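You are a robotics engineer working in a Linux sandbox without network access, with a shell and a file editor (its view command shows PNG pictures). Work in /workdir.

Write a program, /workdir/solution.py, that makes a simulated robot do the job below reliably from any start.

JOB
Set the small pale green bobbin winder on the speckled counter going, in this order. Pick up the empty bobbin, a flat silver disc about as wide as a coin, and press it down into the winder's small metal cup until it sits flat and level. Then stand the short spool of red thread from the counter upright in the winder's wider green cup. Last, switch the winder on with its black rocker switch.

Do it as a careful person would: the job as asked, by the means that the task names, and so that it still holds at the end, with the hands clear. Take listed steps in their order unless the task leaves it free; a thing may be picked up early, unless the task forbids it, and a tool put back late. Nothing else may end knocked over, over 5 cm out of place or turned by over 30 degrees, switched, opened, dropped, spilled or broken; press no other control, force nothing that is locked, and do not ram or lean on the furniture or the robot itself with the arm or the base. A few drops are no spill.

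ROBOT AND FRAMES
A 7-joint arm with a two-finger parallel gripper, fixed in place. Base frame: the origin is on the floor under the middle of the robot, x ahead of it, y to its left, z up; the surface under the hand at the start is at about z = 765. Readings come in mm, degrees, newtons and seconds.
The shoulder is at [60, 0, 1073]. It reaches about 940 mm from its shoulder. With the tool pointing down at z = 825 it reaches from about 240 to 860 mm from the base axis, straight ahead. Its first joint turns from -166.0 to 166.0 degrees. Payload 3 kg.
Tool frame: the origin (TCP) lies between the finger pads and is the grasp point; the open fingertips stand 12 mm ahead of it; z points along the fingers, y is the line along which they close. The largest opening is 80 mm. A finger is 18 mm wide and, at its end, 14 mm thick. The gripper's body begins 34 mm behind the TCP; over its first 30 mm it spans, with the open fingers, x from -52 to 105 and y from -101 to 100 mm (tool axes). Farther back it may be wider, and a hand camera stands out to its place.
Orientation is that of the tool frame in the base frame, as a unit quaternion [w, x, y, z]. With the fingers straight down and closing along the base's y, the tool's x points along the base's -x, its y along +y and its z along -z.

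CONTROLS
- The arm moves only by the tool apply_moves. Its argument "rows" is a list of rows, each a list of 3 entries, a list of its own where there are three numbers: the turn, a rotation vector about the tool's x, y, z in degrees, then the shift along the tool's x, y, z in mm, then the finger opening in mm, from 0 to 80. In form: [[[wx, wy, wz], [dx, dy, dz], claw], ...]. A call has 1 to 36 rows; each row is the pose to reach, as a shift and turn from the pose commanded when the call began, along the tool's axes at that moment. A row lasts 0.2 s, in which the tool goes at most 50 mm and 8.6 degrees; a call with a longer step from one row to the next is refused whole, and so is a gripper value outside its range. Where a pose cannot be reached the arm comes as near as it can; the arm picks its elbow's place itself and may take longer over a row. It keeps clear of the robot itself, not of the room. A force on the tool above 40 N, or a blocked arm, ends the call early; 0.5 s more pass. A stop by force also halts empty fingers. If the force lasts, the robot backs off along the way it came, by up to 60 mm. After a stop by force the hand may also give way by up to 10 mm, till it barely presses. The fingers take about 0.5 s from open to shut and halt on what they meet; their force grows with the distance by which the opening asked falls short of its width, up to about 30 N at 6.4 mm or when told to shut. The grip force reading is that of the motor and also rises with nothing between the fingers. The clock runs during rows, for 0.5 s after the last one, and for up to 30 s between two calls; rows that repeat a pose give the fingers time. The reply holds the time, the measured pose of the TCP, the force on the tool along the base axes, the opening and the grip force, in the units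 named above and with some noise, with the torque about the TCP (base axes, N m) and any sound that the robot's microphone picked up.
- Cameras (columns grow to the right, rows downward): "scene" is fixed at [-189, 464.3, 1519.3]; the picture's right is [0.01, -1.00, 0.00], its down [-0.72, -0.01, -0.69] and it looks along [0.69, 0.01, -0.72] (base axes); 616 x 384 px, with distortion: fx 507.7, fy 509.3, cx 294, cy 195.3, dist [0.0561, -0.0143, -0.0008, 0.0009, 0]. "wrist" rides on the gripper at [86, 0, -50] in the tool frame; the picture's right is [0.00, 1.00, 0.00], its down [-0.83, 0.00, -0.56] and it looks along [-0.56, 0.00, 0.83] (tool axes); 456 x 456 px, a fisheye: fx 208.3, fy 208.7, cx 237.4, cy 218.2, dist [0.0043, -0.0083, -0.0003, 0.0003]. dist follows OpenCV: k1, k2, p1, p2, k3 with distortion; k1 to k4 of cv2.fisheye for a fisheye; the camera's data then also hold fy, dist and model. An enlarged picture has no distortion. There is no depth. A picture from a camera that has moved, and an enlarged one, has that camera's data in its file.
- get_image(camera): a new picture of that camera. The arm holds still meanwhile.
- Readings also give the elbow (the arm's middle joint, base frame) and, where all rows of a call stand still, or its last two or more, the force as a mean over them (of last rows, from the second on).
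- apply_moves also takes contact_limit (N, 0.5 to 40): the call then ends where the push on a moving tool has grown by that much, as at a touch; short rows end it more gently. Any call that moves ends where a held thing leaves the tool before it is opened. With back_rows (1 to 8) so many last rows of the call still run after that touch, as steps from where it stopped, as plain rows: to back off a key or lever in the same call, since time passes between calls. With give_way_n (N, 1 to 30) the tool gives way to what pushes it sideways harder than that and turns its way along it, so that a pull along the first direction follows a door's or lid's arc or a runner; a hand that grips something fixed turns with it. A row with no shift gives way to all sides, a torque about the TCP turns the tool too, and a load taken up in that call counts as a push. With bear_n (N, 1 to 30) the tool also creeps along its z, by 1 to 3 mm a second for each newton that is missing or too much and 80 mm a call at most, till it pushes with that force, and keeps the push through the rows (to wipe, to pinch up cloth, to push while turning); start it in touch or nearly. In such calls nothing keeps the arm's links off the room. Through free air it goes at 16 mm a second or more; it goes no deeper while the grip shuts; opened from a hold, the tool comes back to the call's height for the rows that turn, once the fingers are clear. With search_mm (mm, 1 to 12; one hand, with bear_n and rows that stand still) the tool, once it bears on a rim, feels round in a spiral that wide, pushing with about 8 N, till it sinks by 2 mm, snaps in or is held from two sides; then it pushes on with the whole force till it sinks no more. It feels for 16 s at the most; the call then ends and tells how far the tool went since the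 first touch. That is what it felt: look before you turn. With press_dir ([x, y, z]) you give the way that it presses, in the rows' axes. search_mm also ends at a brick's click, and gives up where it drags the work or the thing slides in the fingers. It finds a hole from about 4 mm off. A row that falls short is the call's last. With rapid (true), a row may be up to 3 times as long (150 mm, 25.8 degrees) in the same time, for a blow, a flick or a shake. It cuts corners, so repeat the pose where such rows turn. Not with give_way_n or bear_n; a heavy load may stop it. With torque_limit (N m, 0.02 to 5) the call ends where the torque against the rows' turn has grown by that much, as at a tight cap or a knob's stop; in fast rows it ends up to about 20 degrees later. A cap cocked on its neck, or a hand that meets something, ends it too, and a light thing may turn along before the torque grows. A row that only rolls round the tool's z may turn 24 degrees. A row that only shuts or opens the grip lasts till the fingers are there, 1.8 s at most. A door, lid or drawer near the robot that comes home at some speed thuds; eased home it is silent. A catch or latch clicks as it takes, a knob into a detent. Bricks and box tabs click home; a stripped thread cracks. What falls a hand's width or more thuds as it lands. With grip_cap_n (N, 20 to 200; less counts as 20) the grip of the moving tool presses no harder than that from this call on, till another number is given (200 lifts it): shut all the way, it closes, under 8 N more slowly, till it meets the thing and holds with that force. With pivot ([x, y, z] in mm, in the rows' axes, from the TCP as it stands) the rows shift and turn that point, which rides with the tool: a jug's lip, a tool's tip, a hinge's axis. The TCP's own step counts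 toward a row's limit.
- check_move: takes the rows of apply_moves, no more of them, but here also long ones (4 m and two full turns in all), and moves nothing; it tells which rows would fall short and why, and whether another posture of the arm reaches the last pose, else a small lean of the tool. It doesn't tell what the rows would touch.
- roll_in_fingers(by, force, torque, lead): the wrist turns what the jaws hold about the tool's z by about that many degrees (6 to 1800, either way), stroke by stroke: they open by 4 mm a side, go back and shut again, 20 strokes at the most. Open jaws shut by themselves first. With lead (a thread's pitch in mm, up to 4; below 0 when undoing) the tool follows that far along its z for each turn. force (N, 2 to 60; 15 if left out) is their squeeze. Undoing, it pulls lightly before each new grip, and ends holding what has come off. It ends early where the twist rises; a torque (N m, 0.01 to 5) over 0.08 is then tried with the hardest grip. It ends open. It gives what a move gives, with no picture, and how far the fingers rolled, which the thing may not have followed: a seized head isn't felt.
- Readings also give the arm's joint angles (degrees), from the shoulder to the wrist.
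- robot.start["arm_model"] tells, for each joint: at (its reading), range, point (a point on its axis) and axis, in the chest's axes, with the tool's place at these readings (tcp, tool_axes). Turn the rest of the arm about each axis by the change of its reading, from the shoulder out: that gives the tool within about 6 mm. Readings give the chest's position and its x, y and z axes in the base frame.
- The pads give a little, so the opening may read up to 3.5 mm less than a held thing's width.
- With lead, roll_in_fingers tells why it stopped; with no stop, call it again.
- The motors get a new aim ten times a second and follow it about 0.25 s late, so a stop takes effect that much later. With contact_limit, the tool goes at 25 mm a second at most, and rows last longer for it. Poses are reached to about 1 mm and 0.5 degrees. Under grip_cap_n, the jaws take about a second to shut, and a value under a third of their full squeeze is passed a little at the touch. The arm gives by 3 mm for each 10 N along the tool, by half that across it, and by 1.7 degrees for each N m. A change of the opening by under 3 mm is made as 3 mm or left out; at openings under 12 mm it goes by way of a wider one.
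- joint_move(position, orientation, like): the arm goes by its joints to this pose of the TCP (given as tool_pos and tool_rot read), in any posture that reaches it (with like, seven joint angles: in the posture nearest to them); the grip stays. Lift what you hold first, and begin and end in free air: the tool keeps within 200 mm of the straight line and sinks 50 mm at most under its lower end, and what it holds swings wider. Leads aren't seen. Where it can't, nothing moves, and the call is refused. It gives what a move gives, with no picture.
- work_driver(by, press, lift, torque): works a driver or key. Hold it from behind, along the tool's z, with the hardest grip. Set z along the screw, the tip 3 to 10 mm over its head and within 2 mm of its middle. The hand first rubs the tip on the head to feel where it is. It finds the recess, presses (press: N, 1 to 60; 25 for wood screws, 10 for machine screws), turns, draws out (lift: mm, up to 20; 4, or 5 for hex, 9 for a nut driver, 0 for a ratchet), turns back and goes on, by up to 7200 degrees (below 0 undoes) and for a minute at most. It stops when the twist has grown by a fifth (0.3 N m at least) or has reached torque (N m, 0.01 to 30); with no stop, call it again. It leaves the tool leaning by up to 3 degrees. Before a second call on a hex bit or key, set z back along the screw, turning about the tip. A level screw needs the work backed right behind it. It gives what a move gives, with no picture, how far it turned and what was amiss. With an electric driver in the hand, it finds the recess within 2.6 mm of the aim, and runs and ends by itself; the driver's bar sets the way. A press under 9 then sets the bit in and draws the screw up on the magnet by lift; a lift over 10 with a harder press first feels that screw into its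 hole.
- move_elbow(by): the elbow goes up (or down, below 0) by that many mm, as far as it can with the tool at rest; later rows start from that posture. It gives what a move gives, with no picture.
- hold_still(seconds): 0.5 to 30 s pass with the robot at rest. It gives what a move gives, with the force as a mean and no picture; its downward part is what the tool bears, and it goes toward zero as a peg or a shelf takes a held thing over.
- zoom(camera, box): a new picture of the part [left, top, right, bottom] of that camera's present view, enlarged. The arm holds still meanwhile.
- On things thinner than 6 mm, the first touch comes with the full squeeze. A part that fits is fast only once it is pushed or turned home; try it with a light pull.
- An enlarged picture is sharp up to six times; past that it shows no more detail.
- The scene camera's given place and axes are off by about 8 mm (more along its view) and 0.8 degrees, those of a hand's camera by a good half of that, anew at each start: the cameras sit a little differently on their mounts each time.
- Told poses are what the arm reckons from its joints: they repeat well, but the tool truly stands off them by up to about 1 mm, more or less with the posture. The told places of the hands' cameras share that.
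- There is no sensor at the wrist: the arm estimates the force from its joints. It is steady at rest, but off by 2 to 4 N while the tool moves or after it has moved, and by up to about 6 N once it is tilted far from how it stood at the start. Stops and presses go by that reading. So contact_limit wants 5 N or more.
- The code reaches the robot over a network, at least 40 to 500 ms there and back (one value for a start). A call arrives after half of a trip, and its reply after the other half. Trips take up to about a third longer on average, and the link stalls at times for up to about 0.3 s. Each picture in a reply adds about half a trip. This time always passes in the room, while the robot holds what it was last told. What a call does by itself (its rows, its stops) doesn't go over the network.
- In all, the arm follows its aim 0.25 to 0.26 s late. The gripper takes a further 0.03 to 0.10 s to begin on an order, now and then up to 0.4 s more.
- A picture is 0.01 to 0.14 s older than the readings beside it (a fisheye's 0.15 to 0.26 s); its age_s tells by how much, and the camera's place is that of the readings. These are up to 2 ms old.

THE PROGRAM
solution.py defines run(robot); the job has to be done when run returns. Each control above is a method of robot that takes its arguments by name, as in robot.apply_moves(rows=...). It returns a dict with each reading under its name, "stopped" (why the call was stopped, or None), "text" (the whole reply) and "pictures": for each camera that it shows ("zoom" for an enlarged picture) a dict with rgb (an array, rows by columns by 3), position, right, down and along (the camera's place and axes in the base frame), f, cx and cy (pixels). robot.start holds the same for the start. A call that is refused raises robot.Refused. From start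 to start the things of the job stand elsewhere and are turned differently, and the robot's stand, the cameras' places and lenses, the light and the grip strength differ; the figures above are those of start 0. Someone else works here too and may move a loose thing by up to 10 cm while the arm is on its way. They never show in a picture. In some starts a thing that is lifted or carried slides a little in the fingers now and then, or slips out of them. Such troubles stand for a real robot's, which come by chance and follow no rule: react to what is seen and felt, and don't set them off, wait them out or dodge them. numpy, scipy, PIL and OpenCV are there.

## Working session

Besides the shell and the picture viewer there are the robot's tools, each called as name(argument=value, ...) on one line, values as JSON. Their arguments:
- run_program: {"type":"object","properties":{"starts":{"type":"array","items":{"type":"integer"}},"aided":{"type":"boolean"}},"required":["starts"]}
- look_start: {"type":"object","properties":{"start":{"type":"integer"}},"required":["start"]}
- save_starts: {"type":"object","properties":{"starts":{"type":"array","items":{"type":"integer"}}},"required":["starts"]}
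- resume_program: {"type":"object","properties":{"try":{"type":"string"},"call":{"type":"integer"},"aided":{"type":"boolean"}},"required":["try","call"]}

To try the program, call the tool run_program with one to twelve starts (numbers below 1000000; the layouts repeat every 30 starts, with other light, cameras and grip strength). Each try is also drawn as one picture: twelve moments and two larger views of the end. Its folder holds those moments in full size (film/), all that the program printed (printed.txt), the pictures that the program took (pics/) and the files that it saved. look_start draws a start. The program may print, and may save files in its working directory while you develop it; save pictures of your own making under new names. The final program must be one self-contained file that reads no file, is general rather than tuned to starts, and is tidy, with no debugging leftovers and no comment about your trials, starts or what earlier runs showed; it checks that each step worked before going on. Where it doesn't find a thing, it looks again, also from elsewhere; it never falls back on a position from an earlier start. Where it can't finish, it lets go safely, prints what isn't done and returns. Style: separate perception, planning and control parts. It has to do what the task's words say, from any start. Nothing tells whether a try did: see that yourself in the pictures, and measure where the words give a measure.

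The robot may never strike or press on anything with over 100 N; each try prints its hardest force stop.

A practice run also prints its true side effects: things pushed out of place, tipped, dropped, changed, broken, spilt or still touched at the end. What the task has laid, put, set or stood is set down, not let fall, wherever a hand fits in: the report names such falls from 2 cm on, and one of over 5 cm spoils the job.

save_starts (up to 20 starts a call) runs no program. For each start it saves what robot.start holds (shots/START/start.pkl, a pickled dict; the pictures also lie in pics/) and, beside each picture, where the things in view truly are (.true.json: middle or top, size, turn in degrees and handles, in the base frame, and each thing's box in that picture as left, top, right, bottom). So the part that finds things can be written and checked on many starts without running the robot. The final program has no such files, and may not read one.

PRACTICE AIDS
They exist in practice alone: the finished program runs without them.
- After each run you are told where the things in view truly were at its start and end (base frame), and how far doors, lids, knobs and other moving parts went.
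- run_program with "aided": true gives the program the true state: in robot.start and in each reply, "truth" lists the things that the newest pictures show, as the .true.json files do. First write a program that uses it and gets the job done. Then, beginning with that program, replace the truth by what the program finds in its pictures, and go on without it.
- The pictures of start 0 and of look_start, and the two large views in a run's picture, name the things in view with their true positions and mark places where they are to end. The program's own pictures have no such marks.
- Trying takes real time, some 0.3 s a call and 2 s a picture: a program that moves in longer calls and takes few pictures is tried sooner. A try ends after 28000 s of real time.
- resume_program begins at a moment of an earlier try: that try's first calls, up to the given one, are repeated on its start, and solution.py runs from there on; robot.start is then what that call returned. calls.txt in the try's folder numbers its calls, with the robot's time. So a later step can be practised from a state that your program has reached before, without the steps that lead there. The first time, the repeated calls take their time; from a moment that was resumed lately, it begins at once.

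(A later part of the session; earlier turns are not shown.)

```bash
cd /workdir && cat src/p2b_find.py src/p2c_spool.py
```

```text
# ======================================================================================================
# Perception: things
# ======================================================================================================

PALE_GREEN, RED, TEAL = ((-0.10, -0.22), 0.4), ((0.62, -0.05), 0.3), ((-0.55, 0.02), 0.15)
PINK, ORANGE = ((0.44, 0.14), 0.2), ((0.45, -0.42), 0.3)


def climb(score, start, steps):
    """The parameters near the start with the highest score, and that score."""
    start, steps = np.asarray(start, float), np.asarray(steps, float)
    result = minimize(lambda x: -score(start + x * steps), np.zeros(len(start)), method="Nelder-Mead",
                      options={"initial_simplex": np.eye(len(start) + 1, len(start), -1), "xatol": 0.02, "fatol": 1e-3})
    return start + result.x * steps, -float(result.fun)


def find_winder(view):
    """The winder's frame and a score (a good one is over 1.3), by its green outline, its rocker and its metal cup."""
    green = cv2.GaussianBlur(view.likeness(PALE_GREEN), (0, 0), 1.0)
    sides = np.linspace(-0.8, 0.8, 5)
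    edge = np.vstack([lattice(sides, (-1, 1)), lattice((-1, 1), sides)])
    outlines = [np.column_stack([edge * (WINDER_HALF + grow), np.full(20, z)]) for grow in (-7, 5) for z in (12, 38)]
    marks = [lattice((-4, 4), np.linspace(-34, -16, 5), (52,)), circles(METAL_CUP.at(49), UP, [(0, 9)], 10)[0]]
    model = np.vstack(outlines + marks)

    def score(places):
        cos, sin = np.cos(np.radians(places[:, 2:])), np.sin(np.radians(places[:, 2:]))
        x, y, z = model.T
        points = np.stack([places[:, :1] + cos * x - sin * y, places[:, 1:2] + sin * x + cos * y,
                           COUNTER_Z + z + 0 * cos], axis=-1)
        seen = view.sample(green, points).reshape(-1, 5, 20)
        inside, outside = seen[:, :2].min(axis=1).mean(axis=1), seen[:, 2:4].min(axis=1).mean(axis=1)
        return (inside - outside) * (2.0 - seen[:, 4].mean(axis=1))

    best = (None, 0.0)
    for middle, _ in [blob for blob in view.blobs(PALE_GREEN, COUNTER_Z + 32) if 3000 < blob[1] < 45000][:4]:
        places = lattice(middle[0] + around(28, 4), middle[1] + around(28, 4), heading(middle) - 90 + around(78, 6))
        place, value = climb(lambda place: score(place[None])[0], places[score(places).argmax()], (3, 3, 4))
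        best = max(best, (Frame(place, place[2]), value), key=lambda found: found[1])
    return best


class Edges:
    """Scores how well circles in space lie on the sharp edges of a picture, whatever their contrast."""

    def __init__(self, view, blur=1.4):
        logs = np.log(view.rgb.astype(np.float32) + 12.0)
        crisp = cv2.GaussianBlur(logs, (0, 0), blur) - cv2.GaussianBlur(logs, (0, 0), 2 * blur)
        gx, gy = cv2.Sobel(crisp, -1, 1, 0), cv2.Sobel(crisp, -1, 0, 1)
        xx, yy, xy = (gx * gx).sum(axis=2), (gy * gy).sum(axis=2), (gx * gy).sum(axis=2)
        floor = 4.0 * np.median((xx + yy)[view.rgb.max(axis=2) > 15]) + 1e-6
        self.view, self.field = view, np.dstack([yy - xx, -2 * xy]) / (xx + yy + floor)[..., None]

    def fit(self, centres, axes, rings, count=40):
        """For each centre and axis, the sum over the rings of the share that runs along an edge.

        The first ring is the rim of a solid disc: what it hides of lower rings doesn't count.
        """
        scores, eye, (top, radius) = [], self.view.eye, rings[0]
        lower = np.array([z < top for z, _ in rings])
        for k in range(0, len(centres), 4000):
            centre, axis = centres[k:k + 4000], axes if axes.ndim == 1 else axes[k:k + 4000]
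            points = circles(centre, axis, rings, count)
            pixels = self.view.project(points).astype(np.float32)
            tx, ty = np.moveaxis(np.roll(pixels, 1, axis=2) - np.roll(pixels, -1, axis=2), -1, 0)
            field = cv2.remap(self.field, pixels.reshape(len(pixels), -1, 2), None, cv2.INTER_LINEAR).reshape(pixels.shape)
            along = (field[..., 0] * (tx * tx - ty * ty) + field[..., 1] * 2 * tx * ty) / (tx * tx + ty * ty + 1e-9)
            disc, rays, normal = (centre + top * axis - eye)[:, None, None], points[:, lower] - eye, axis[..., None, None, :]
            crossing = rays * (disc * normal).sum(axis=3, keepdims=True) / (rays * normal).sum(axis=3, keepdims=True)
            along[:, lower] *= np.linalg.norm(crossing - disc, axis=3) > radius + 0.5
            scores.append(along.mean(axis=2).sum(axis=1))
        return np.concatenate(scores)


def find_level(view, rings, near, reach):
    """The place at the height of near, within reach of it, where level rings fit best, and its score."""
    step = max(1.5 / view.scale(near), reach / 40)
    places = near + lattice(around(reach, step), around(reach, step), (0,))
    rough = places[Edges(view, max(1.4, 0.9 * step * view.scale(near))).fit(places, UP, rings).argmax()]
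    edges = Edges(view)
    places = rough + lattice(around(step, step / 4), around(step, step / 4), (0,))
    rough = places[edges.fit(places, UP, rings).argmax()]
    place, score = climb(lambda xy: edges.fit(at_height(xy, near[2])[None], UP, rings, 80)[0], rough[:2], (0.3, 0.3))
    return at_height(place, near[2]), score


def calibrate(pictures, bench):
    """The correction of the hand camera's mount that makes the counter's speckles agree between the pictures."""
    xs, ys, half = np.arange(-170.0, 190.0), np.arange(-410.0, 150.0), 16
    grid = bench.to_base(lattice(xs, ys, (0,))).reshape(len(xs), len(ys), 3)
    beside_winder = (abs(xs)[:, None] > 80) | (abs(ys) > 70)

    def speckles(view):
        logs = np.log(view.sample(view.rgb, grid).mean(axis=2, dtype=np.float32) + 5.0)
        usable = view.shows(grid, 15) & (view.project(grid)[..., 1] < view.middle[1] + 47) & beside_winder
        usable &= unit(view.eye - grid)[..., 2] > 0.6
        return (cv2.GaussianBlur(logs, (0, 0), 1.2) - cv2.GaussianBlur(logs, (0, 0), 5),
                cv2.erode(np.uint8(usable), np.ones((2 * half + 3,) * 2), borderValue=0))

    def matches(views, reach):
        maps, wide, found = [speckles(view) for view in views], half + reach, []
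        spots = lattice(range(wide, len(xs) - wide, 22), range(wide, len(ys) - wide, 22)).astype(int)
        for a, b in itertools.combinations(range(len(views)), 2):
            for i, j in spots[(maps[a][1] & maps[b][1])[tuple(spots.T)] > 0]:
                likeness = cv2.matchTemplate(maps[b][0][i - wide:i + wide + 1, j - wide:j + wide + 1],
                                             maps[a][0][i - half:i + half + 1, j - half:j + half + 1], cv2.TM_CCOEFF_NORMED)
                peak = np.array(np.unravel_index(likeness.argmax(), likeness.shape))
                if likeness.max() > 0.8 and 0 < peak.min() and peak.max() < 2 * reach:
                    top = likeness[peak[0] - 1:peak[0] + 2, peak[1] - 1:peak[1] + 2]
                    twist = (top[2, 2] + top[0, 0] - top[0, 2] - top[2, 0]) / 4
                    bend = [[top[0, 1] + top[2, 1] - 2 * top[1, 1], twist], [twist, top[1, 0] + top[1, 2] - 2 * top[1, 1]]]
                    shift = peak - reach - np.linalg.solve(bend, [(top[2, 1] - top[0, 1]) / 2, (top[1, 2] - top[1, 0]) / 2])
                    found.append((a, *views[a].project(grid[i, j]),
                                  b, *views[b].project(grid[i, j] + bench.axes[:, :2] @ shift)))
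        return np.reshape(found, (-1, 2, 3))

    def mismatch(mount, pairs):
        points = np.zeros(pairs.shape)
        for k, picture in enumerate(pictures):
            mine = pairs[..., 0] == k
            points[mine] = View(picture, mount).on_level(pairs[mine, 1:], COUNTER_Z)
        return np.r_[(points[:, 0, :2] - points[:, 1, :2]).ravel(), 0.01 * mount]

    mount = np.zeros(6)
    for reach in (22, 3):
        pairs = matches([View(picture, mount) for picture in pictures], reach)
        result = least_squares(mismatch, mount, loss="soft_l1", f_scale=0.3, args=(pairs,))
        mount = result.x
    return mount if len(pairs) >= 30 and np.median(abs(result.fun)) < 0.6 else None


class Thread:
    """Scores how well a spool in space explains the coloured thread and label that a picture shows near a place."""
    THREAD, FLANGE, LABEL, HOLE = 12.4, 4.4, 6.75, 2.8

    def __init__(self, view, near, colour=RED):
        window = np.zeros(view.rgb.shape[:2], np.float32)
        cv2.circle(window, tuple(int(x) for x in view.project(near)), int(48 * view.scale(near)), 1.0, -1)
        self.view, self.seen = view, view.likeness(colour) * window
        self.total = float(self.seen.sum())

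    def middle(self, z):
        """Where the coloured patch is, if it lies at that height."""
        moments = cv2.moments(self.seen)
        return self.view.on_level(np.array([moments["m10"], moments["m01"]]) / (moments["m00"] + 1e-9), z)

    def overlap(self, centre, axis):
        half, inner = SPOOL.height / 2, SPOOL.height / 2 - self.FLANGE
        ahead = (self.view.eye - centre) @ axis
        end = np.sign(ahead)
        rings = [(-inner, self.THREAD), (inner, self.THREAD), (end * inner, SPOOL.radius - 0.3),
                 (end * half, SPOOL.radius - 0.3), (half, self.LABEL), (half, self.HOLE)]
        pixels = np.int32(16 * self.view.project(circles(centre, axis, rings, 24)).clip(-2000, 2000))
        layers = [(pixels[:2], 1, True), (pixels[2:4], 0, abs(ahead) > inner),
                  (pixels[4], 1, ahead > half), (pixels[5], 0, ahead > half)]
        drawn = np.zeros(self.seen.shape, np.uint8)
        for outline, value, visible in layers:
            if visible:
                cv2.fillConvexPoly(drawn, cv2.convexHull(outline.reshape(-1, 2)), value, shift=4)
        area = cv2.countNonZero(drawn)
        both = cv2.mean(self.seen, drawn)[0] * area
        return both / (area + self.total - both + 1e-6)

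    def standing(self, axis=UP):
        """The best fit of a spool that stands on the counter."""
        z = COUNTER_Z + SPOOL.height / 2
        return self.best(lambda x: (at_height(x, z), axis), self.middle(z)[:2] + lattice(around(20, 4), around(20, 4)), (2, 2))

    def best(self, place, starts, steps):
        """Fits the parameters that place() turns into a centre and an axis. Returns these and the overlap."""
        def score(x):
            return 10 * self.overlap(*place(x))
        starts = sorted(starts, key=lambda x: -score(np.array(x, float)))[:6]
        x, _ = max((climb(score, start, steps) for start in starts), key=lambda found: found[1])
        x, value = climb(score, x, np.array(steps) / 2)
        return (*place(x), value / 10)


def resting_spool(view, near, former_axis):
    """The red spool near the place, in whatever way it rests, or None.

    Only the label tells its ends apart. Where no end shows, it is taken to point as it formerly did.
    """
    thread, z, headings = Thread(view, near), COUNTER_Z + SPOOL.radius - 0.4, range(0, 360, 30)
    if thread.total < 8:
        return None
    fits = [thread.standing(UP), thread.standing(-UP)]
    if max(fit[2] for fit in fits) < 0.86:
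        fits.append(thread.best(lambda x: (at_height(x, z), level(x[2])), [(*thread.middle(z)[:2], h) for h in headings],
                                (2, 2, 8)))
    if max(fit[2] for fit in fits) < 0.86:
        ray, side = unit(thread.middle(z) - view.eye), view.axes[:, 0]

        def anywhere(x):
            return (thread.middle(COUNTER_Z + x[2]) + side * x[0] + np.cross(ray, side) * x[1],
                    turn(level(x[3] + 90) * x[4]) @ UP)
        starts = lattice((0,), (-6, 0, 6), (20, 45, 70), headings, (5, 45, 90, 135, 175))
        centre, axis, overlap = thread.best(anywhere, starts, (2, 2, 6, 12, 12))
        fits.append((centre, axis, overlap - 0.04))
    centre, axis, overlap = max(fits, key=lambda fit: fit[2])
    if axis @ former_axis < 0 and thread.overlap(centre, -axis) > thread.overlap(centre, axis) - 0.006:
        axis = -axis
    return Thing(SPOOL, centre, axis) if overlap > 0.66 and 5 < centre[2] - COUNTER_Z < 100 else None


def spool_in_cup(view, top):
    """The spool standing with its top near that place, told by its top flange and label; or None."""
    place, score = find_level(view, ((0, SPOOL.radius - 0.25), (0, Thread.LABEL), (0, Thread.HOLE)), top, 6)
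    return Thing(SPOOL, place - UP * SPOOL.height / 2, UP) if score > 1.7 else None


FLANGES = ((5.6, 10.15), (-5.0, 10.15))


def is_silver(view, centre, axis=UP):
    """Whether the face of a bobbin there is free of the colours of a spool's label and of the winder."""
    face = circles(centre, axis, [(5.6, radius) for radius in (2, 4, 6, 8)], 12)
    return (np.mean(abs(view.sample(view.tint, face)[..., 0]) > 0.36) < 0.15
            and view.sample(view.likeness(PALE_GREEN), face).mean() < 0.6)


def peaks(centres, scores, least):
    """Up to five (score, centre) that reach that score and lie a bobbin's width apart."""
    found, scores = [], scores.copy()
    while len(found) < 5 and scores.max(initial=0.0) > least:
        found.append((scores.max(), centres[scores.argmax()]))
        scores[np.linalg.norm(centres - found[-1][1], axis=1) < 22] = 0.0
    return found


def round_spots(view, centres):
    """Those of the centres that look most like a bobbin lying flat, as (score, centre)."""
    return [spot for spot in peaks(centres, Edges(view).fit(centres, UP, FLANGES, 28), 0.55) if is_silver(view, spot[1])]


def sharp_spots(view, centres):
    """Those of the centres with a small, colourless cluster of edges sharper than the counter's, as (score, centre)."""
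    logs = np.log(view.rgb.mean(axis=2, dtype=np.float32) + 12.0)
    crisp = abs(cv2.GaussianBlur(logs, (0, 0), 1.0) - cv2.GaussianBlur(logs, (0, 0), 1.8))
    sharp = np.clip(crisp / (3.0 * np.median(crisp) + 1e-4) - 1.0, 0, 1) - 3 * (abs(view.tint[..., 0]) > 0.36)
    sharp = cv2.GaussianBlur(np.float32(sharp), (0, 0), 1.5 * view.scale(centres[0]))
    rings = view.sample(sharp, circles(centres, unit(view.eye - centres), [(0, r) for r in (2, 5, 8, 17, 21)], 12))
    return peaks(centres, rings[:, :3].mean(axis=(1, 2)) - 1.5 * abs(rings[:, 3:]).mean(axis=(1, 2)), 0.2)


def sharp_rim(view, centre):
    """The share of a bobbin's upper rim there that is a sharp edge with a smooth face inside it."""
    (top, radius), offsets = FLANGES[0], np.arange(-3.0, 1.01, 0.2)
    logs = cv2.GaussianBlur(np.log(view.rgb.astype(np.float32) + 12.0), (0, 0), 1.0)
    polar = view.sample(logs, circles(centre, UP, [(top, radius + offset) for offset in offsets], 240))
    polar = polar.reshape(len(offsets), -1, 5, 3).mean(axis=2)
    steps, at = np.linalg.norm(polar[2:] - polar[:-2], axis=2), offsets[1:-1]
    return np.mean(steps[abs(at) < 0.5].max(axis=0) > 1.5 * steps[at < -0.9].max(axis=0))


def tumbled_bobbin(view, ground, reach):
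    """The best fit of a bobbin that leans or stands on its edge with a face toward the camera, and its score."""
    def place(x):
        tilt, yaw = np.radians(x[..., 2]), np.radians(x[..., 3])
        axis = np.stack([np.sin(tilt) * np.cos(yaw), np.sin(tilt) * np.sin(yaw), np.cos(tilt)], axis=-1)
        rise = BOBBIN.radius * abs(np.sin(tilt)) + BOBBIN.height / 2 * abs(np.cos(tilt))
        return ground + np.stack([x[..., 0], x[..., 1], rise], axis=-1), axis

    def averted(x):
        centre, axis = place(x)
        return np.maximum(0.25 - (unit(view.eye - centre) * axis).sum(axis=-1), 0.0)

    ticks, edges = around(reach, 1.5), Edges(view)
    tries = np.vstack([lattice(ticks, ticks, (tilt,), range(0, 360, step))
                       for tilt, step in ((22, 45), (45, 24), (68, 15), (90, 6))])
    tries = tries[averted(tries) == 0]
    rough = Edges(view, max(1.4, view.scale(ground))).fit(*place(tries), FLANGES, 28)
    fits = [climb(lambda x: edges.fit(*place(x[None]), FLANGES, 80)[0] - 5 * averted(x), start, (0.5, 0.5, 4, 4))
            for start in tries[np.argsort(-rough)[:6]]]
    x, score = max(fits, key=lambda fit: fit[1])
    return Thing(BOBBIN, *place(x)), score


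def resting_bobbin(view, ground, reach):
    """The bobbin within reach of a place on what bears it, or None. One that doesn't lie flat needs a near view."""
    centre, score = find_level(view, FLANGES, ground + UP * BOBBIN.height / 2, reach)
    flat = score > 0.55 and score + sharp_rim(view, centre) > 1.4 and is_silver(view, centre)
    if not (flat and score > 0.9) and np.linalg.norm(view.eye - ground) < 200:
        bobbin, fit = tumbled_bobbin(view, ground, reach)
        better = not flat or (bobbin.tilt > 45 and fit > score + 0.25)
        if fit > 0.95 and better and is_silver(view, bobbin.centre, bobbin.axis):
            return bobbin
    return Thing(BOBBIN, centre, UP) if flat else None


def bobbin_in_cup(view, floor):
    """The bobbin in the cup with that floor, from a close and slanting view, which tells its tilt; or None."""
    def place(x):
        axis = unit(np.concatenate([np.tan(np.radians(x[..., 2:])), np.ones_like(x[..., :1])], axis=-1))
        rise = BOBBIN.radius * np.hypot(axis[..., 0], axis[..., 1]) + BOBBIN.height / 2 * axis[..., 2]
        return floor + np.stack([x[..., 0], x[..., 1], rise], axis=-1), axis

    tries, edges = lattice(around(5, 0.7), around(5, 0.7), around(15, 5), around(15, 5)), Edges(view, 2.0)
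    rough = Edges(view, 4.0).fit(*place(tries), FLANGES[:1])
    fits = [climb(lambda x: 5 * edges.fit(*place(x[None]), FLANGES[:1], 80)[0], start, (0.3, 0.3, 2, 2))
            for start in tries[np.argsort(-rough)[:5]]]
    x, score = max(fits, key=lambda fit: fit[1])
    return Thing(BOBBIN, *place(x)) if score > 2.0 else None


def held_thing(view, pose, expected):
    """A thing between the fingers, which may have slid and swung from where it is expected; None if it isn't seen."""
    ray, side = unit(expected.centre - view.eye), pose.axes[:, 1]
    frame = np.array([np.cross(ray, side), side, ray])

    def place(x):
        swing = np.radians(x[..., 3:])
        return expected.centre + x[..., :3] @ frame, expected.axis * np.cos(swing) + np.cross(side, expected.axis) * np.sin(swing)

    if expected.kind is SPOOL:
        thread = Thread(view, expected.centre)
        centre, axis, score = thread.best(place, [np.zeros(4)], (1, 1, 1, 2))
        if score < 0.88:
            starts = lattice(around(21, 3), (0,), (-6, 4, 14), around(60, 10))
            centre, axis, score = max((centre, axis, score), thread.best(place, starts, (2, 1, 3, 6)), key=lambda fit: fit[2])
        return Thing(SPOOL, centre, axis) if score > 0.7 else None

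    def doubt(x):
        return 0.025 * abs(x[..., 2]) + 0.003 * abs(x[..., 3])

    tries, edges = lattice(around(9, 0.6), around(1.2, 0.6), around(6, 3), around(56, 4)), Edges(view, 2.0)
    rough, rims = Edges(view, 4.0).fit(*place(tries), FLANGES) - doubt(tries), [(z, BOBBIN.radius - 0.04) for z, _ in FLANGES]
    fits = [climb(lambda x: edges.fit(*place(x[None]), rims, 80)[0] - doubt(x), start, (0.3, 0.3, 1.5, 2))
            for start in (np.zeros(4), *tries[np.argsort(-rough)[:4]])]
    x, score = max(fits, key=lambda fit: fit[1])
    # Its size tells its distance only to about 3 mm; within that, it is taken to have slid straight down.
    sunk = x[0] * ray[2] / frame[0, 2] * np.clip(abs(x[0]) - 0.5, 0, 1) * (x[0] * frame[0, 2] < 0)
    x[2] -= np.clip(x[2] - sunk, -3.0, 3.0)
    return Thing(BOBBIN, *place(x)) if score > 0.62 else None


def find_green_cup(view, near, reach):
    """The middle of the green cup's rim, by its two edges; or None."""
    centre, score = find_level(view, ((0, GREEN_CUP.inner), (0, GREEN_CUP.outer)), near, reach)
    return centre if score > 0.84 else None


def find_metal_cup(view, near, reach):
    """The middle of the metal cup's rim, or None. It may be as bright as the body around it, so it is told by its hue."""
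    warmth = cv2.GaussianBlur(view.tint @ np.float32((1.0, 0.5)), (0, 0), 0.3 * view.scale(near))
    rings = [(0, METAL_CUP.outer - 0.7), (0, METAL_CUP.outer + 0.7)]

    def contrast(places):
        seen = view.sample(warmth, circles(places, UP, rings, 60))
        return 10 * np.tanh((seen[:, 0] - seen[:, 1]) / 0.2).mean(axis=1)

    places = near + lattice(around(reach, 0.5), around(reach, 0.5), (0,))
    place, score = climb(lambda xy: contrast(at_height(xy, near[2])[None])[0], places[contrast(places).argmax(), :2], (0.3, 0.3))
    return at_height(place, near[2]) if score > 3.5 else None


def find_cup(view, winder, cup, reach):
    return (find_metal_cup if cup is METAL_CUP else find_green_cup)(view, winder.to_base(cup.at(cup.rim)), reach)


def find_landmark(view, colour, z, areas, near):
    """Of the patches with that colour and a fitting area at that height, the one nearest to a place; or None."""
    places = [place for place, area in view.blobs(colour, COUNTER_Z + z) if areas[0] < area < areas[1]]
    return min((place for place in places if apart(place, near) < 380), key=lambda place: apart(place, near), default=None)


def lamp_is_lit(view, winder):
    grey = view.rgb.min(axis=2).astype(np.float32)
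    patch = view.sample(grey, winder.to_base(LAMP + lattice(around(9, 0.5), (0,), around(7, 0.5))))
    return np.percentile(patch, 96) > 1.3 * np.median(patch)
```

```bash
cd /workdir && cat src/p2d_eyes.py src/p3_planning.py
```

```text
class Eyes:
    """Takes pictures and finds the things in them."""

    def __init__(self, robot, arm):
        self.robot, self.arm, self.mount, self.hints = robot, arm, np.zeros(6), []
        self.first, self.first_tool = robot.start["pictures"], arm.measured
        self.casts = {camera: View(picture).grey() for camera, picture in self.first.items()}

    def view(self, picture, camera="wrist"):
        return View(picture, self.mount if camera == "wrist" else np.zeros(6), self.casts[camera])

    def picture(self, camera="wrist"):
        return self.robot.get_image(camera=camera)["pictures"][camera]

    def look(self, camera="wrist"):
        return self.view(self.picture(camera), camera)

    def lens(self, camera):
        """The camera's geometry as it stands now."""
        picture = dict(self.first[camera])
        if camera == "wrist":
            (p0, axes0), (p, axes) = self.first_tool, self.arm.measured
            picture.update({key: axes @ axes0.T @ picture[key] for key in ("right", "down", "along")})
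            picture["position"] = p + axes @ axes0.T @ (picture["position"] - p0)
        return self.view(picture, camera)

    def close_up(self, point, radius, camera="wrist"):
        """An enlarged view of the space within that radius of the point, or None if the camera doesn't see it."""
        lens = self.lens(camera)
        if not lens.shows(point, 6):
            return None
        half = np.clip(radius * lens.scale(point), lens.size[1] / 14, lens.size[1] / 3) * lens.size / lens.size[1]
        middle = np.clip(lens.project(point), half, lens.size - half)
        box = [int(round(x)) for x in (*(middle - half), *(middle + half))]
        return self.view(self.robot.zoom(camera=camera, box=box)["pictures"]["zoom"], camera)

    def rough_winder(self, camera):
        """The winder's frame to a few cm, or None."""
        winder, score = find_winder(self.look(camera))
        view = self.close_up(winder.to_base((0, 0, 30)), 125, camera) if score > 0.5 else None
        if view is not None:
            winder, score = max((winder, score), find_winder(view), key=lambda found: found[1])
        return winder if score > 1.0 else None

    def exact_winder(self):
        """The winder's frame from its two cups, or None."""
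        rough, score = find_winder(self.look())
        view = self.close_up(rough.to_base((0, 0, 50)), 78) if score > 0.9 else None
        if view is None:
            return None
        metal, green = (find_cup(view, rough, cup, 10) for cup in (METAL_CUP, GREEN_CUP))
        span = METAL_CUP.at(0) - GREEN_CUP.at(0)
        if metal is None or green is None or abs(apart(metal, green) - np.linalg.norm(span)) > 2.0:
            return None
        yaw = heading(metal - green) - heading(span)
        return Frame((metal + green - turn(UP * yaw) @ (METAL_CUP.at(0) + GREEN_CUP.at(0))) / 2, yaw)

    def cup(self, winder, cup):
        view = self.close_up(winder.to_base(cup.at(cup.rim)), 34)
        return view and find_cup(view, winder, cup, 6)

    def standing_spools(self, view, world):
        """The spools that a wide view shows standing on the counter."""
        for kind, colour in ((SPOOL, RED), (TEAL_SPOOL, TEAL)):
            fits = [Thread(view, place, colour).standing() for place in self.spool_candidates(view, world, colour)]
            centre, axis, overlap = max(fits, key=lambda fit: fit[2], default=(None, None, 0.0))
            if overlap > 0.55:
                yield Thing(kind, centre, axis)

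    @staticmethod
    def spool_candidates(view, world, colour=RED):
        places = []
        for place, area in view.blobs(colour, COUNTER_Z + 25):
            if 40 < area < 3500 and world.in_work_area(place) and all(apart(place, other) > 45 for other in places):
                places.append(place)
        return places[:4]

    def inspect(self, kind, near, world, reach=9):
        """A close look for the thing at a place."""
        view = self.close_up(near, 48 if kind is SPOOL else 23 + reach)
        if view is None:
            return None
        if kind is BOBBIN:
            bobbin = resting_bobbin(view, at_height(near, world.support(near)), reach)
            return bobbin if bobbin and world.sight_gap(bobbin.centre, view.eye) > -4 else None
        top = world.winder.to_base(kind.cup.at(kind.cup.floor + kind.height))
        former_axis = world.things[kind].axis if kind in world.things else UP
        spool = (apart(near, top) < 25 and spool_in_cup(view, top)) or resting_spool(view, near, former_axis)
        if spool and apart(spool.centre, near) > 15:
            view = self.close_up(spool.centre, 48)
            spool = view and resting_spool(view, spool.centre, former_axis)
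        return spool

    def tiles(self, world, middle, reach):
        """Enlarged views that cover that reach round a place, each with the centres that a bobbin could have in it.

        The metal cup is left out: from the side, the light on its empty floor looks like a bobbin.
        """
        count = int(np.ceil(reach / max(0.32 * (self.lens("wrist").eye[2] - COUNTER_Z), 65.0)))
        ticks, half = (np.arange(count) * 2 + 1 - count) * reach / count, reach / count + 4
        for offset in lattice(ticks, ticks, (0,)):
            centres = middle + (offset + lattice(around(half, 1.1), around(half, 1.1), (0,))) @ world.winder.axes.T
            centres[:, 2] = world.support(centres) + BOBBIN.height / 2
            centres = centres[world.in_work_area(centres) & ~world.at_cup(METAL_CUP, centres)]
            view = self.close_up(centres.mean(axis=0), half + 22) if len(centres) > 500 else None
            shown = centres[view.shows(centres, 5 * view.scale(centres[0]))] if view else []
            if len(shown):
                yield view, shown

    def scan(self, kind, world, middle, reach):
        """Looks for the thing within that reach of a place. Notes what might be a tumbled bobbin, for a nearer look."""
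        if kind is SPOOL:
            places = [place for place in self.spool_candidates(self.look(), world) if apart(place, middle) < reach * 1.5]
        else:
            spots = []
            for view, centres in self.tiles(world, middle, reach):
                spots += [spot for spot in round_spots(view, centres) if world.sight_gap(spot[1], view.eye) > -4]
                self.hints += [spot for spot in sharp_spots(view, centres[::3])
                               if world.sight_gap(spot[1], view.eye) > 5 and world.in_work_area(spot[1], 35)]
            places = [place for _, place in sorted(spots, key=lambda spot: -spot[0])[:4]]
        return next(filter(None, (self.inspect(kind, place, world) for place in places)), None)

    def take_hints(self):
        """The places that scans have noted; first those on which most views agree."""
        hints, self.hints = self.hints, []
        scores = np.array([sum(score for score, other in hints if apart(place, other) < 12) for _, place in hints])
        return [place for _, place in peaks(np.array([place for _, place in hints]), scores, 0.3)]

    def load(self, expected):
        """The load as it now sits in the fingers, in the tool's frame, or None."""
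        pose = self.arm.measured_pose
        thing = expected.carried_by(pose)
        view = self.close_up(thing.centre, expected.kind.height / 2 + 22)
        thing = view and held_thing(view, pose, thing)
        return thing and thing.seen_from(pose)

    def bobbin_is_level(self, winder):
        """Whether the bobbin between the opened fingers lies flat in its cup, rather than with one edge on the rim."""
        floor = winder.to_base(METAL_CUP.at(METAL_CUP.floor))
        view = self.close_up(floor + UP * BOBBIN.height / 2, 24)
        bobbin = view and bobbin_in_cup(view, floor)
        return bobbin is not None and bobbin.tilt < 6.8

    def lamp(self, winder):
        view = self.close_up(winder.to_base(LAMP), 40)
        return view is not None and lamp_is_lit(view, winder)

# ======================================================================================================
# Planning
# ======================================================================================================

class Solid:
    """An upright box in a frame, widened all round by a radius."""

    def __init__(self, frame, xs, ys, zs, radius=0.0):
        self.frame, self.radius = frame, radius
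        self.low, self.high = np.array([xs, ys, zs], float).T

    def beside_and_height(self, points):
        local = self.frame.to_local(points)
        x, y = (np.maximum(self.low[k] - local[..., k], local[..., k] - self.high[k]) for k in (0, 1))
        beside = np.hypot(np.maximum(x, 0), np.maximum(y, 0)) + np.minimum(np.maximum(x, y), 0)
        return beside - self.radius, local[..., 2]

    def distance(self, points):
        beside, z = self.beside_and_height(points)
        over = np.maximum(self.low[2] - z, z - self.high[2])
        return np.hypot(np.maximum(beside, 0), np.maximum(over, 0)) + np.minimum(np.maximum(beside, over), 0)

    def lift_to_clear(self, points, reach):
        """How far each point has to rise to be out of that reach of the solid."""
        beside, z = self.beside_and_height(points)
        over = np.sqrt(np.maximum(reach ** 2 - np.maximum(beside, 0) ** 2, 0))
        return np.where((beside < reach) & (z > self.low[2] - over), np.maximum(self.high[2] + over - z, 0), 0)


class World:
    """What has been seen so far: the winder's frame, the appliances beside it and the loose things."""
    TALLEST = 320.0
    MAST = Solid(Frame((-165.0, 185.0)), (0, 0), (0, 0), (0, 900), 25)

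    def __init__(self, winder):
        self.winder, self.things, self.appliances = winder, {}, None

    def note(self, kind, thing):
        """Keeps where a thing is; with None, forgets it."""
        self.things.pop(kind, None)
        if thing is not None:
            self.things[kind] = thing

    def place_appliances(self, handwheel, button):
        """The sewing machine is known by its handwheel, the laminator by its button; both stand along the counter."""
        self.appliances = []
        if handwheel is not None:
            at = Frame(handwheel, self.winder.yaw)
            self.appliances += [Solid(at, (-412, -7), (-116, 140), (0, 74)), Solid(at, (-412, -14), (-66, 65), (0, 285)),
                                Solid(at, (-14, 13), (-39, 39), (182, 258)), Solid(at, (-104, -50), (-89, -65), (123, 177)),
                                Solid(at, (-122, -122), (10, 10), (0, 328), 25)]
        if button is not None:
            at = Frame(button, self.winder.yaw)
            self.appliances += [Solid(at, (-22, 298), (-69, 51), (0, 97)), Solid(at, (13, 263), (-269, 251), (0, 34))]

    def solids(self, *without):
        """Everything to keep off. Until the appliances are placed, so is all space in which they might stand.

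        The mast of the robot's stand counts only from then on, since the arm may begin right beside it.
        """
        at, wide = self.winder, (-2000, 2000)
        groups = {
            "counter": [Solid(at, wide, wide, (-500, self.TALLEST if self.appliances is None else 0))],
            "wall": [Solid(at, wide, (185, 900), (0, 900)), Solid(at, (270, 2000), (80, 900), (360, 900))],
            "appliances": [] if self.appliances is None else [*self.appliances, self.MAST],
            "winder": [Solid(at, (-57, 57), (-37, 37), (0, WINDER_TOP), 8), Solid(at, (-7, 7), (-37, -13), (0, 54)),
                       Solid(at, (0, 0), (30, 30), (0, 58), 3),
                       *(Solid(at, (cup.x,) * 2, (cup.y,) * 2, (0, cup.rim), cup.outer) for cup in (METAL_CUP, GREEN_CUP))],
            "cord": [Solid(at, (0, 0), (45, 90), (0, 24), 5),
                     Solid(Frame(at.to_base((2, 90, 0)), at.yaw + 68), (0, 110), (0, 0), (0, 18), 5)]}
        for kind, thing in self.things.items():
            along, top = kind.height / 2 * np.hypot(*thing.axis[:2]), thing.surface()[:, 2].max() - COUNTER_Z
            groups[kind] = [Solid(Frame(thing.centre, heading(thing.axis)), (-along, along), (0, 0), (0, top), kind.radius)]
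        return [solid for name, group in groups.items() if name not in without for solid in group]

    def at_cup(self, cup, points, reach=22.0):
        return np.linalg.norm(self.winder.to_local(points)[..., :2] - (cup.x, cup.y), axis=-1) < reach

    def support(self, points):
        """The height at which a small thing comes to rest under each point."""
        on_winder = np.all(abs(self.winder.to_local(points)[..., :2]) < WINDER_HALF, axis=-1)
        return COUNTER_Z + np.select([self.at_cup(METAL_CUP, points, 3.5), self.at_cup(METAL_CUP, points), on_winder],
                                     [METAL_CUP.floor, (METAL_CUP.floor + METAL_CUP.rim) / 2, WINDER_TOP], 0.0)

    def in_work_area(self, points, from_front=0.0):
        x, y = np.moveaxis(self.winder.to_local(points)[..., :2], -1, 0)
        free = (abs(x) < 400) & (from_front - 440 < y) & (y < 130)
        for solid in self.appliances or []:
            if solid.low[2] == 0:
                free &= solid.beside_and_height(points)[0] > 0
        return free

    def sight_gap(self, point, eye):
        """How wide the line of sight to a point passes of all that could hide a bobbin; below zero, it is blocked."""
        line = np.linspace(point, eye, 80)
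        return min(solid.distance(line).min() for solid in self.solids(BOBBIN, "counter", "wall", "cord"))

    def seats(self, thing):
        """Whether there is a thing and it stands in its cup."""
        if thing is None:
            return False
        kind, cup = thing.kind, thing.kind.cup
        off = self.winder.to_local(thing.foot) - cup.at(cup.floor)
        return thing.tilt < 8 and np.hypot(*off[:2]) < cup.inner - kind.radius + 1.3 and abs(off[2]) < 3.5


def box_balls(xs, ys, zs, spacing=15.0):
    """Points (balls of no radius) all over the surface of a box."""
    ticks = [np.linspace(a, b, int(np.ceil(abs(b - a) / spacing)) + 1) for a, b in (xs, ys, zs)]
    grid = np.array(list(itertools.product(*ticks)))
    outer = np.any([np.isin(grid[:, k], (t[0], t[-1])) for k, t in enumerate(ticks)], axis=0)
    return np.column_stack([grid[outer], np.zeros(outer.sum())])


HAND_BALLS = np.vstack([
    box_balls((-22, 22), (-101, 101), (-34, -60)), box_balls((-32, 32), (-102, 102), (-62, -104), 22),
    box_balls((-53, -32), (-22, 22), (-48, -96)), box_balls((74, 107), (-15, 15), (-42, -80)),
    [[x, 0, z, 9] for x, z in ((35, -100), (50, -92), (65, -82))],
    [[0, y, -128, 28] for y in (-45, -70)], [[0, y, -115, 12] for y in (55, 75, 92)],
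    [[0, 0, z, 48] for z in (-130, -160, -190, -220, -245)]])


def finger_balls(opening):
    """The fingers, and the space between them through which they close."""
    half = opening / 2
    fingers = [box_balls(xs, (side * half, side * (half + thick)), zs, 9)
               for side in (-1, 1) for xs, thick, zs in (((-9, 9), 14, (-6, 12)), ((-11, 11), 26, (-34, -14)))]
    return np.vstack([*fingers, box_balls((-9, 9), (-half, half), (0, 0), 9)])


def tip_drop(pitch):
    """How far the lowest edge of the fingertips hangs under the TCP."""
    return FINGERTIP * np.cos(np.radians(pitch)) + 9.0 * abs(np.sin(np.radians(pitch)))


def riding(balls, poses):
    """Where balls that ride on the tool are at each pose."""
    return np.array([pose.p + balls[:, :3] @ pose.axes.T for pose in poses])


def gap(balls, poses, solids):
    """For each pose, the least distance from the balls on the tool to the solids."""
    points = riding(balls, poses)
    return np.min([(solid.distance(points) - balls[:, 3]).min(axis=1) for solid in solids], axis=0)


class ArmModel:
    """Predicts the arm's posture along a route, assuming that the joints move as little as they can."""
    FOREARM = np.array([  # across the wrist, along the forearm, radius
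        (0, 0, 56), (45, 0, 54), (80, 0, 54), (90, -50, 42), (85, -95, 42), (70, -140, 44), (35, -185, 54),
        (0, -225, 58), (0, -290, 58)], float)
    LEAST_ELBOW_BEND = 48.0

    def __init__(self, start):
        model, chest = start["arm_model"], np.array(start["chest position"])
        self.at, self.limits = np.array(model["at"]), np.array(model["range"])
        self.points, self.joint_axes = np.array(model["point"]) + chest, unit(np.array(model["axis"]))
        self.tcp, self.tool_axes = np.array(model["tcp"]) + chest, np.array(model["tool_axes"]).T
        self.shoulder = self.points[1]
        self.limits[3, 0] = self.LEAST_ELBOW_BEND

    def forward(self, joints):
        rotation, shift, points, axes = np.eye(3), np.zeros(3), [], []
        for point, axis, angle in zip(self.points, self.joint_axes, joints - self.at):
            points.append(rotation @ point + shift)
            axes.append(rotation @ axis)
            step = turn(axis * angle)
            shift, rotation = shift + rotation @ (point - step @ point), rotation @ step
        return rotation @ self.tcp + shift, rotation @ self.tool_axes, np.array(points), np.array(axes)

    @staticmethod
    def jacobian(tcp, points, axes):
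        return np.vstack([np.cross(axes, tcp - points).T / 1000, axes.T])

    def swung(self, joints, pose, third):
        """The posture for the same pose with the elbow swung round until the third joint has that angle."""
        for _ in range(60):
            tcp, _, points, axes = self.forward(joints)
            idle = np.linalg.svd(self.jacobian(tcp, points, axes))[2][-1]
            step = np.clip((third - joints[2]) / (idle[2] + 1e-9), -4.0, 4.0)
            joints = self.follow(joints + idle * step, [pose])[0]
        return joints

    def follow(self, joints, poses):
        """Returns the last joints, the forearm's balls all along, and the least room to a joint's limit."""
        balls, room = [], np.inf
        for pose in poses:
            target = pose.axes
            for _ in range(2):
                tcp, tool, points, axes = self.forward(joints)
                jacobian = self.jacobian(tcp, points, axes)
                error = np.r_[(pose.p - tcp) / 1000, cv2.Rodrigues(target @ tool.T)[0].ravel()]
                step = jacobian.T @ np.linalg.solve(jacobian @ jacobian.T + 1e-4 * np.eye(6), error)
                joints = joints + np.degrees(step)
            centres = points[5] + self.FOREARM[:, :2] @ axes[[5, 4]]
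            balls.append(np.column_stack([centres, self.FOREARM[:, 2]]))
            slack = np.minimum(joints - self.limits[:, 0], self.limits[:, 1] - joints).min()
            room = min(room, slack if np.linalg.norm(error[:3]) < 0.01 else -90.0)
        return joints, np.array(balls), room
```

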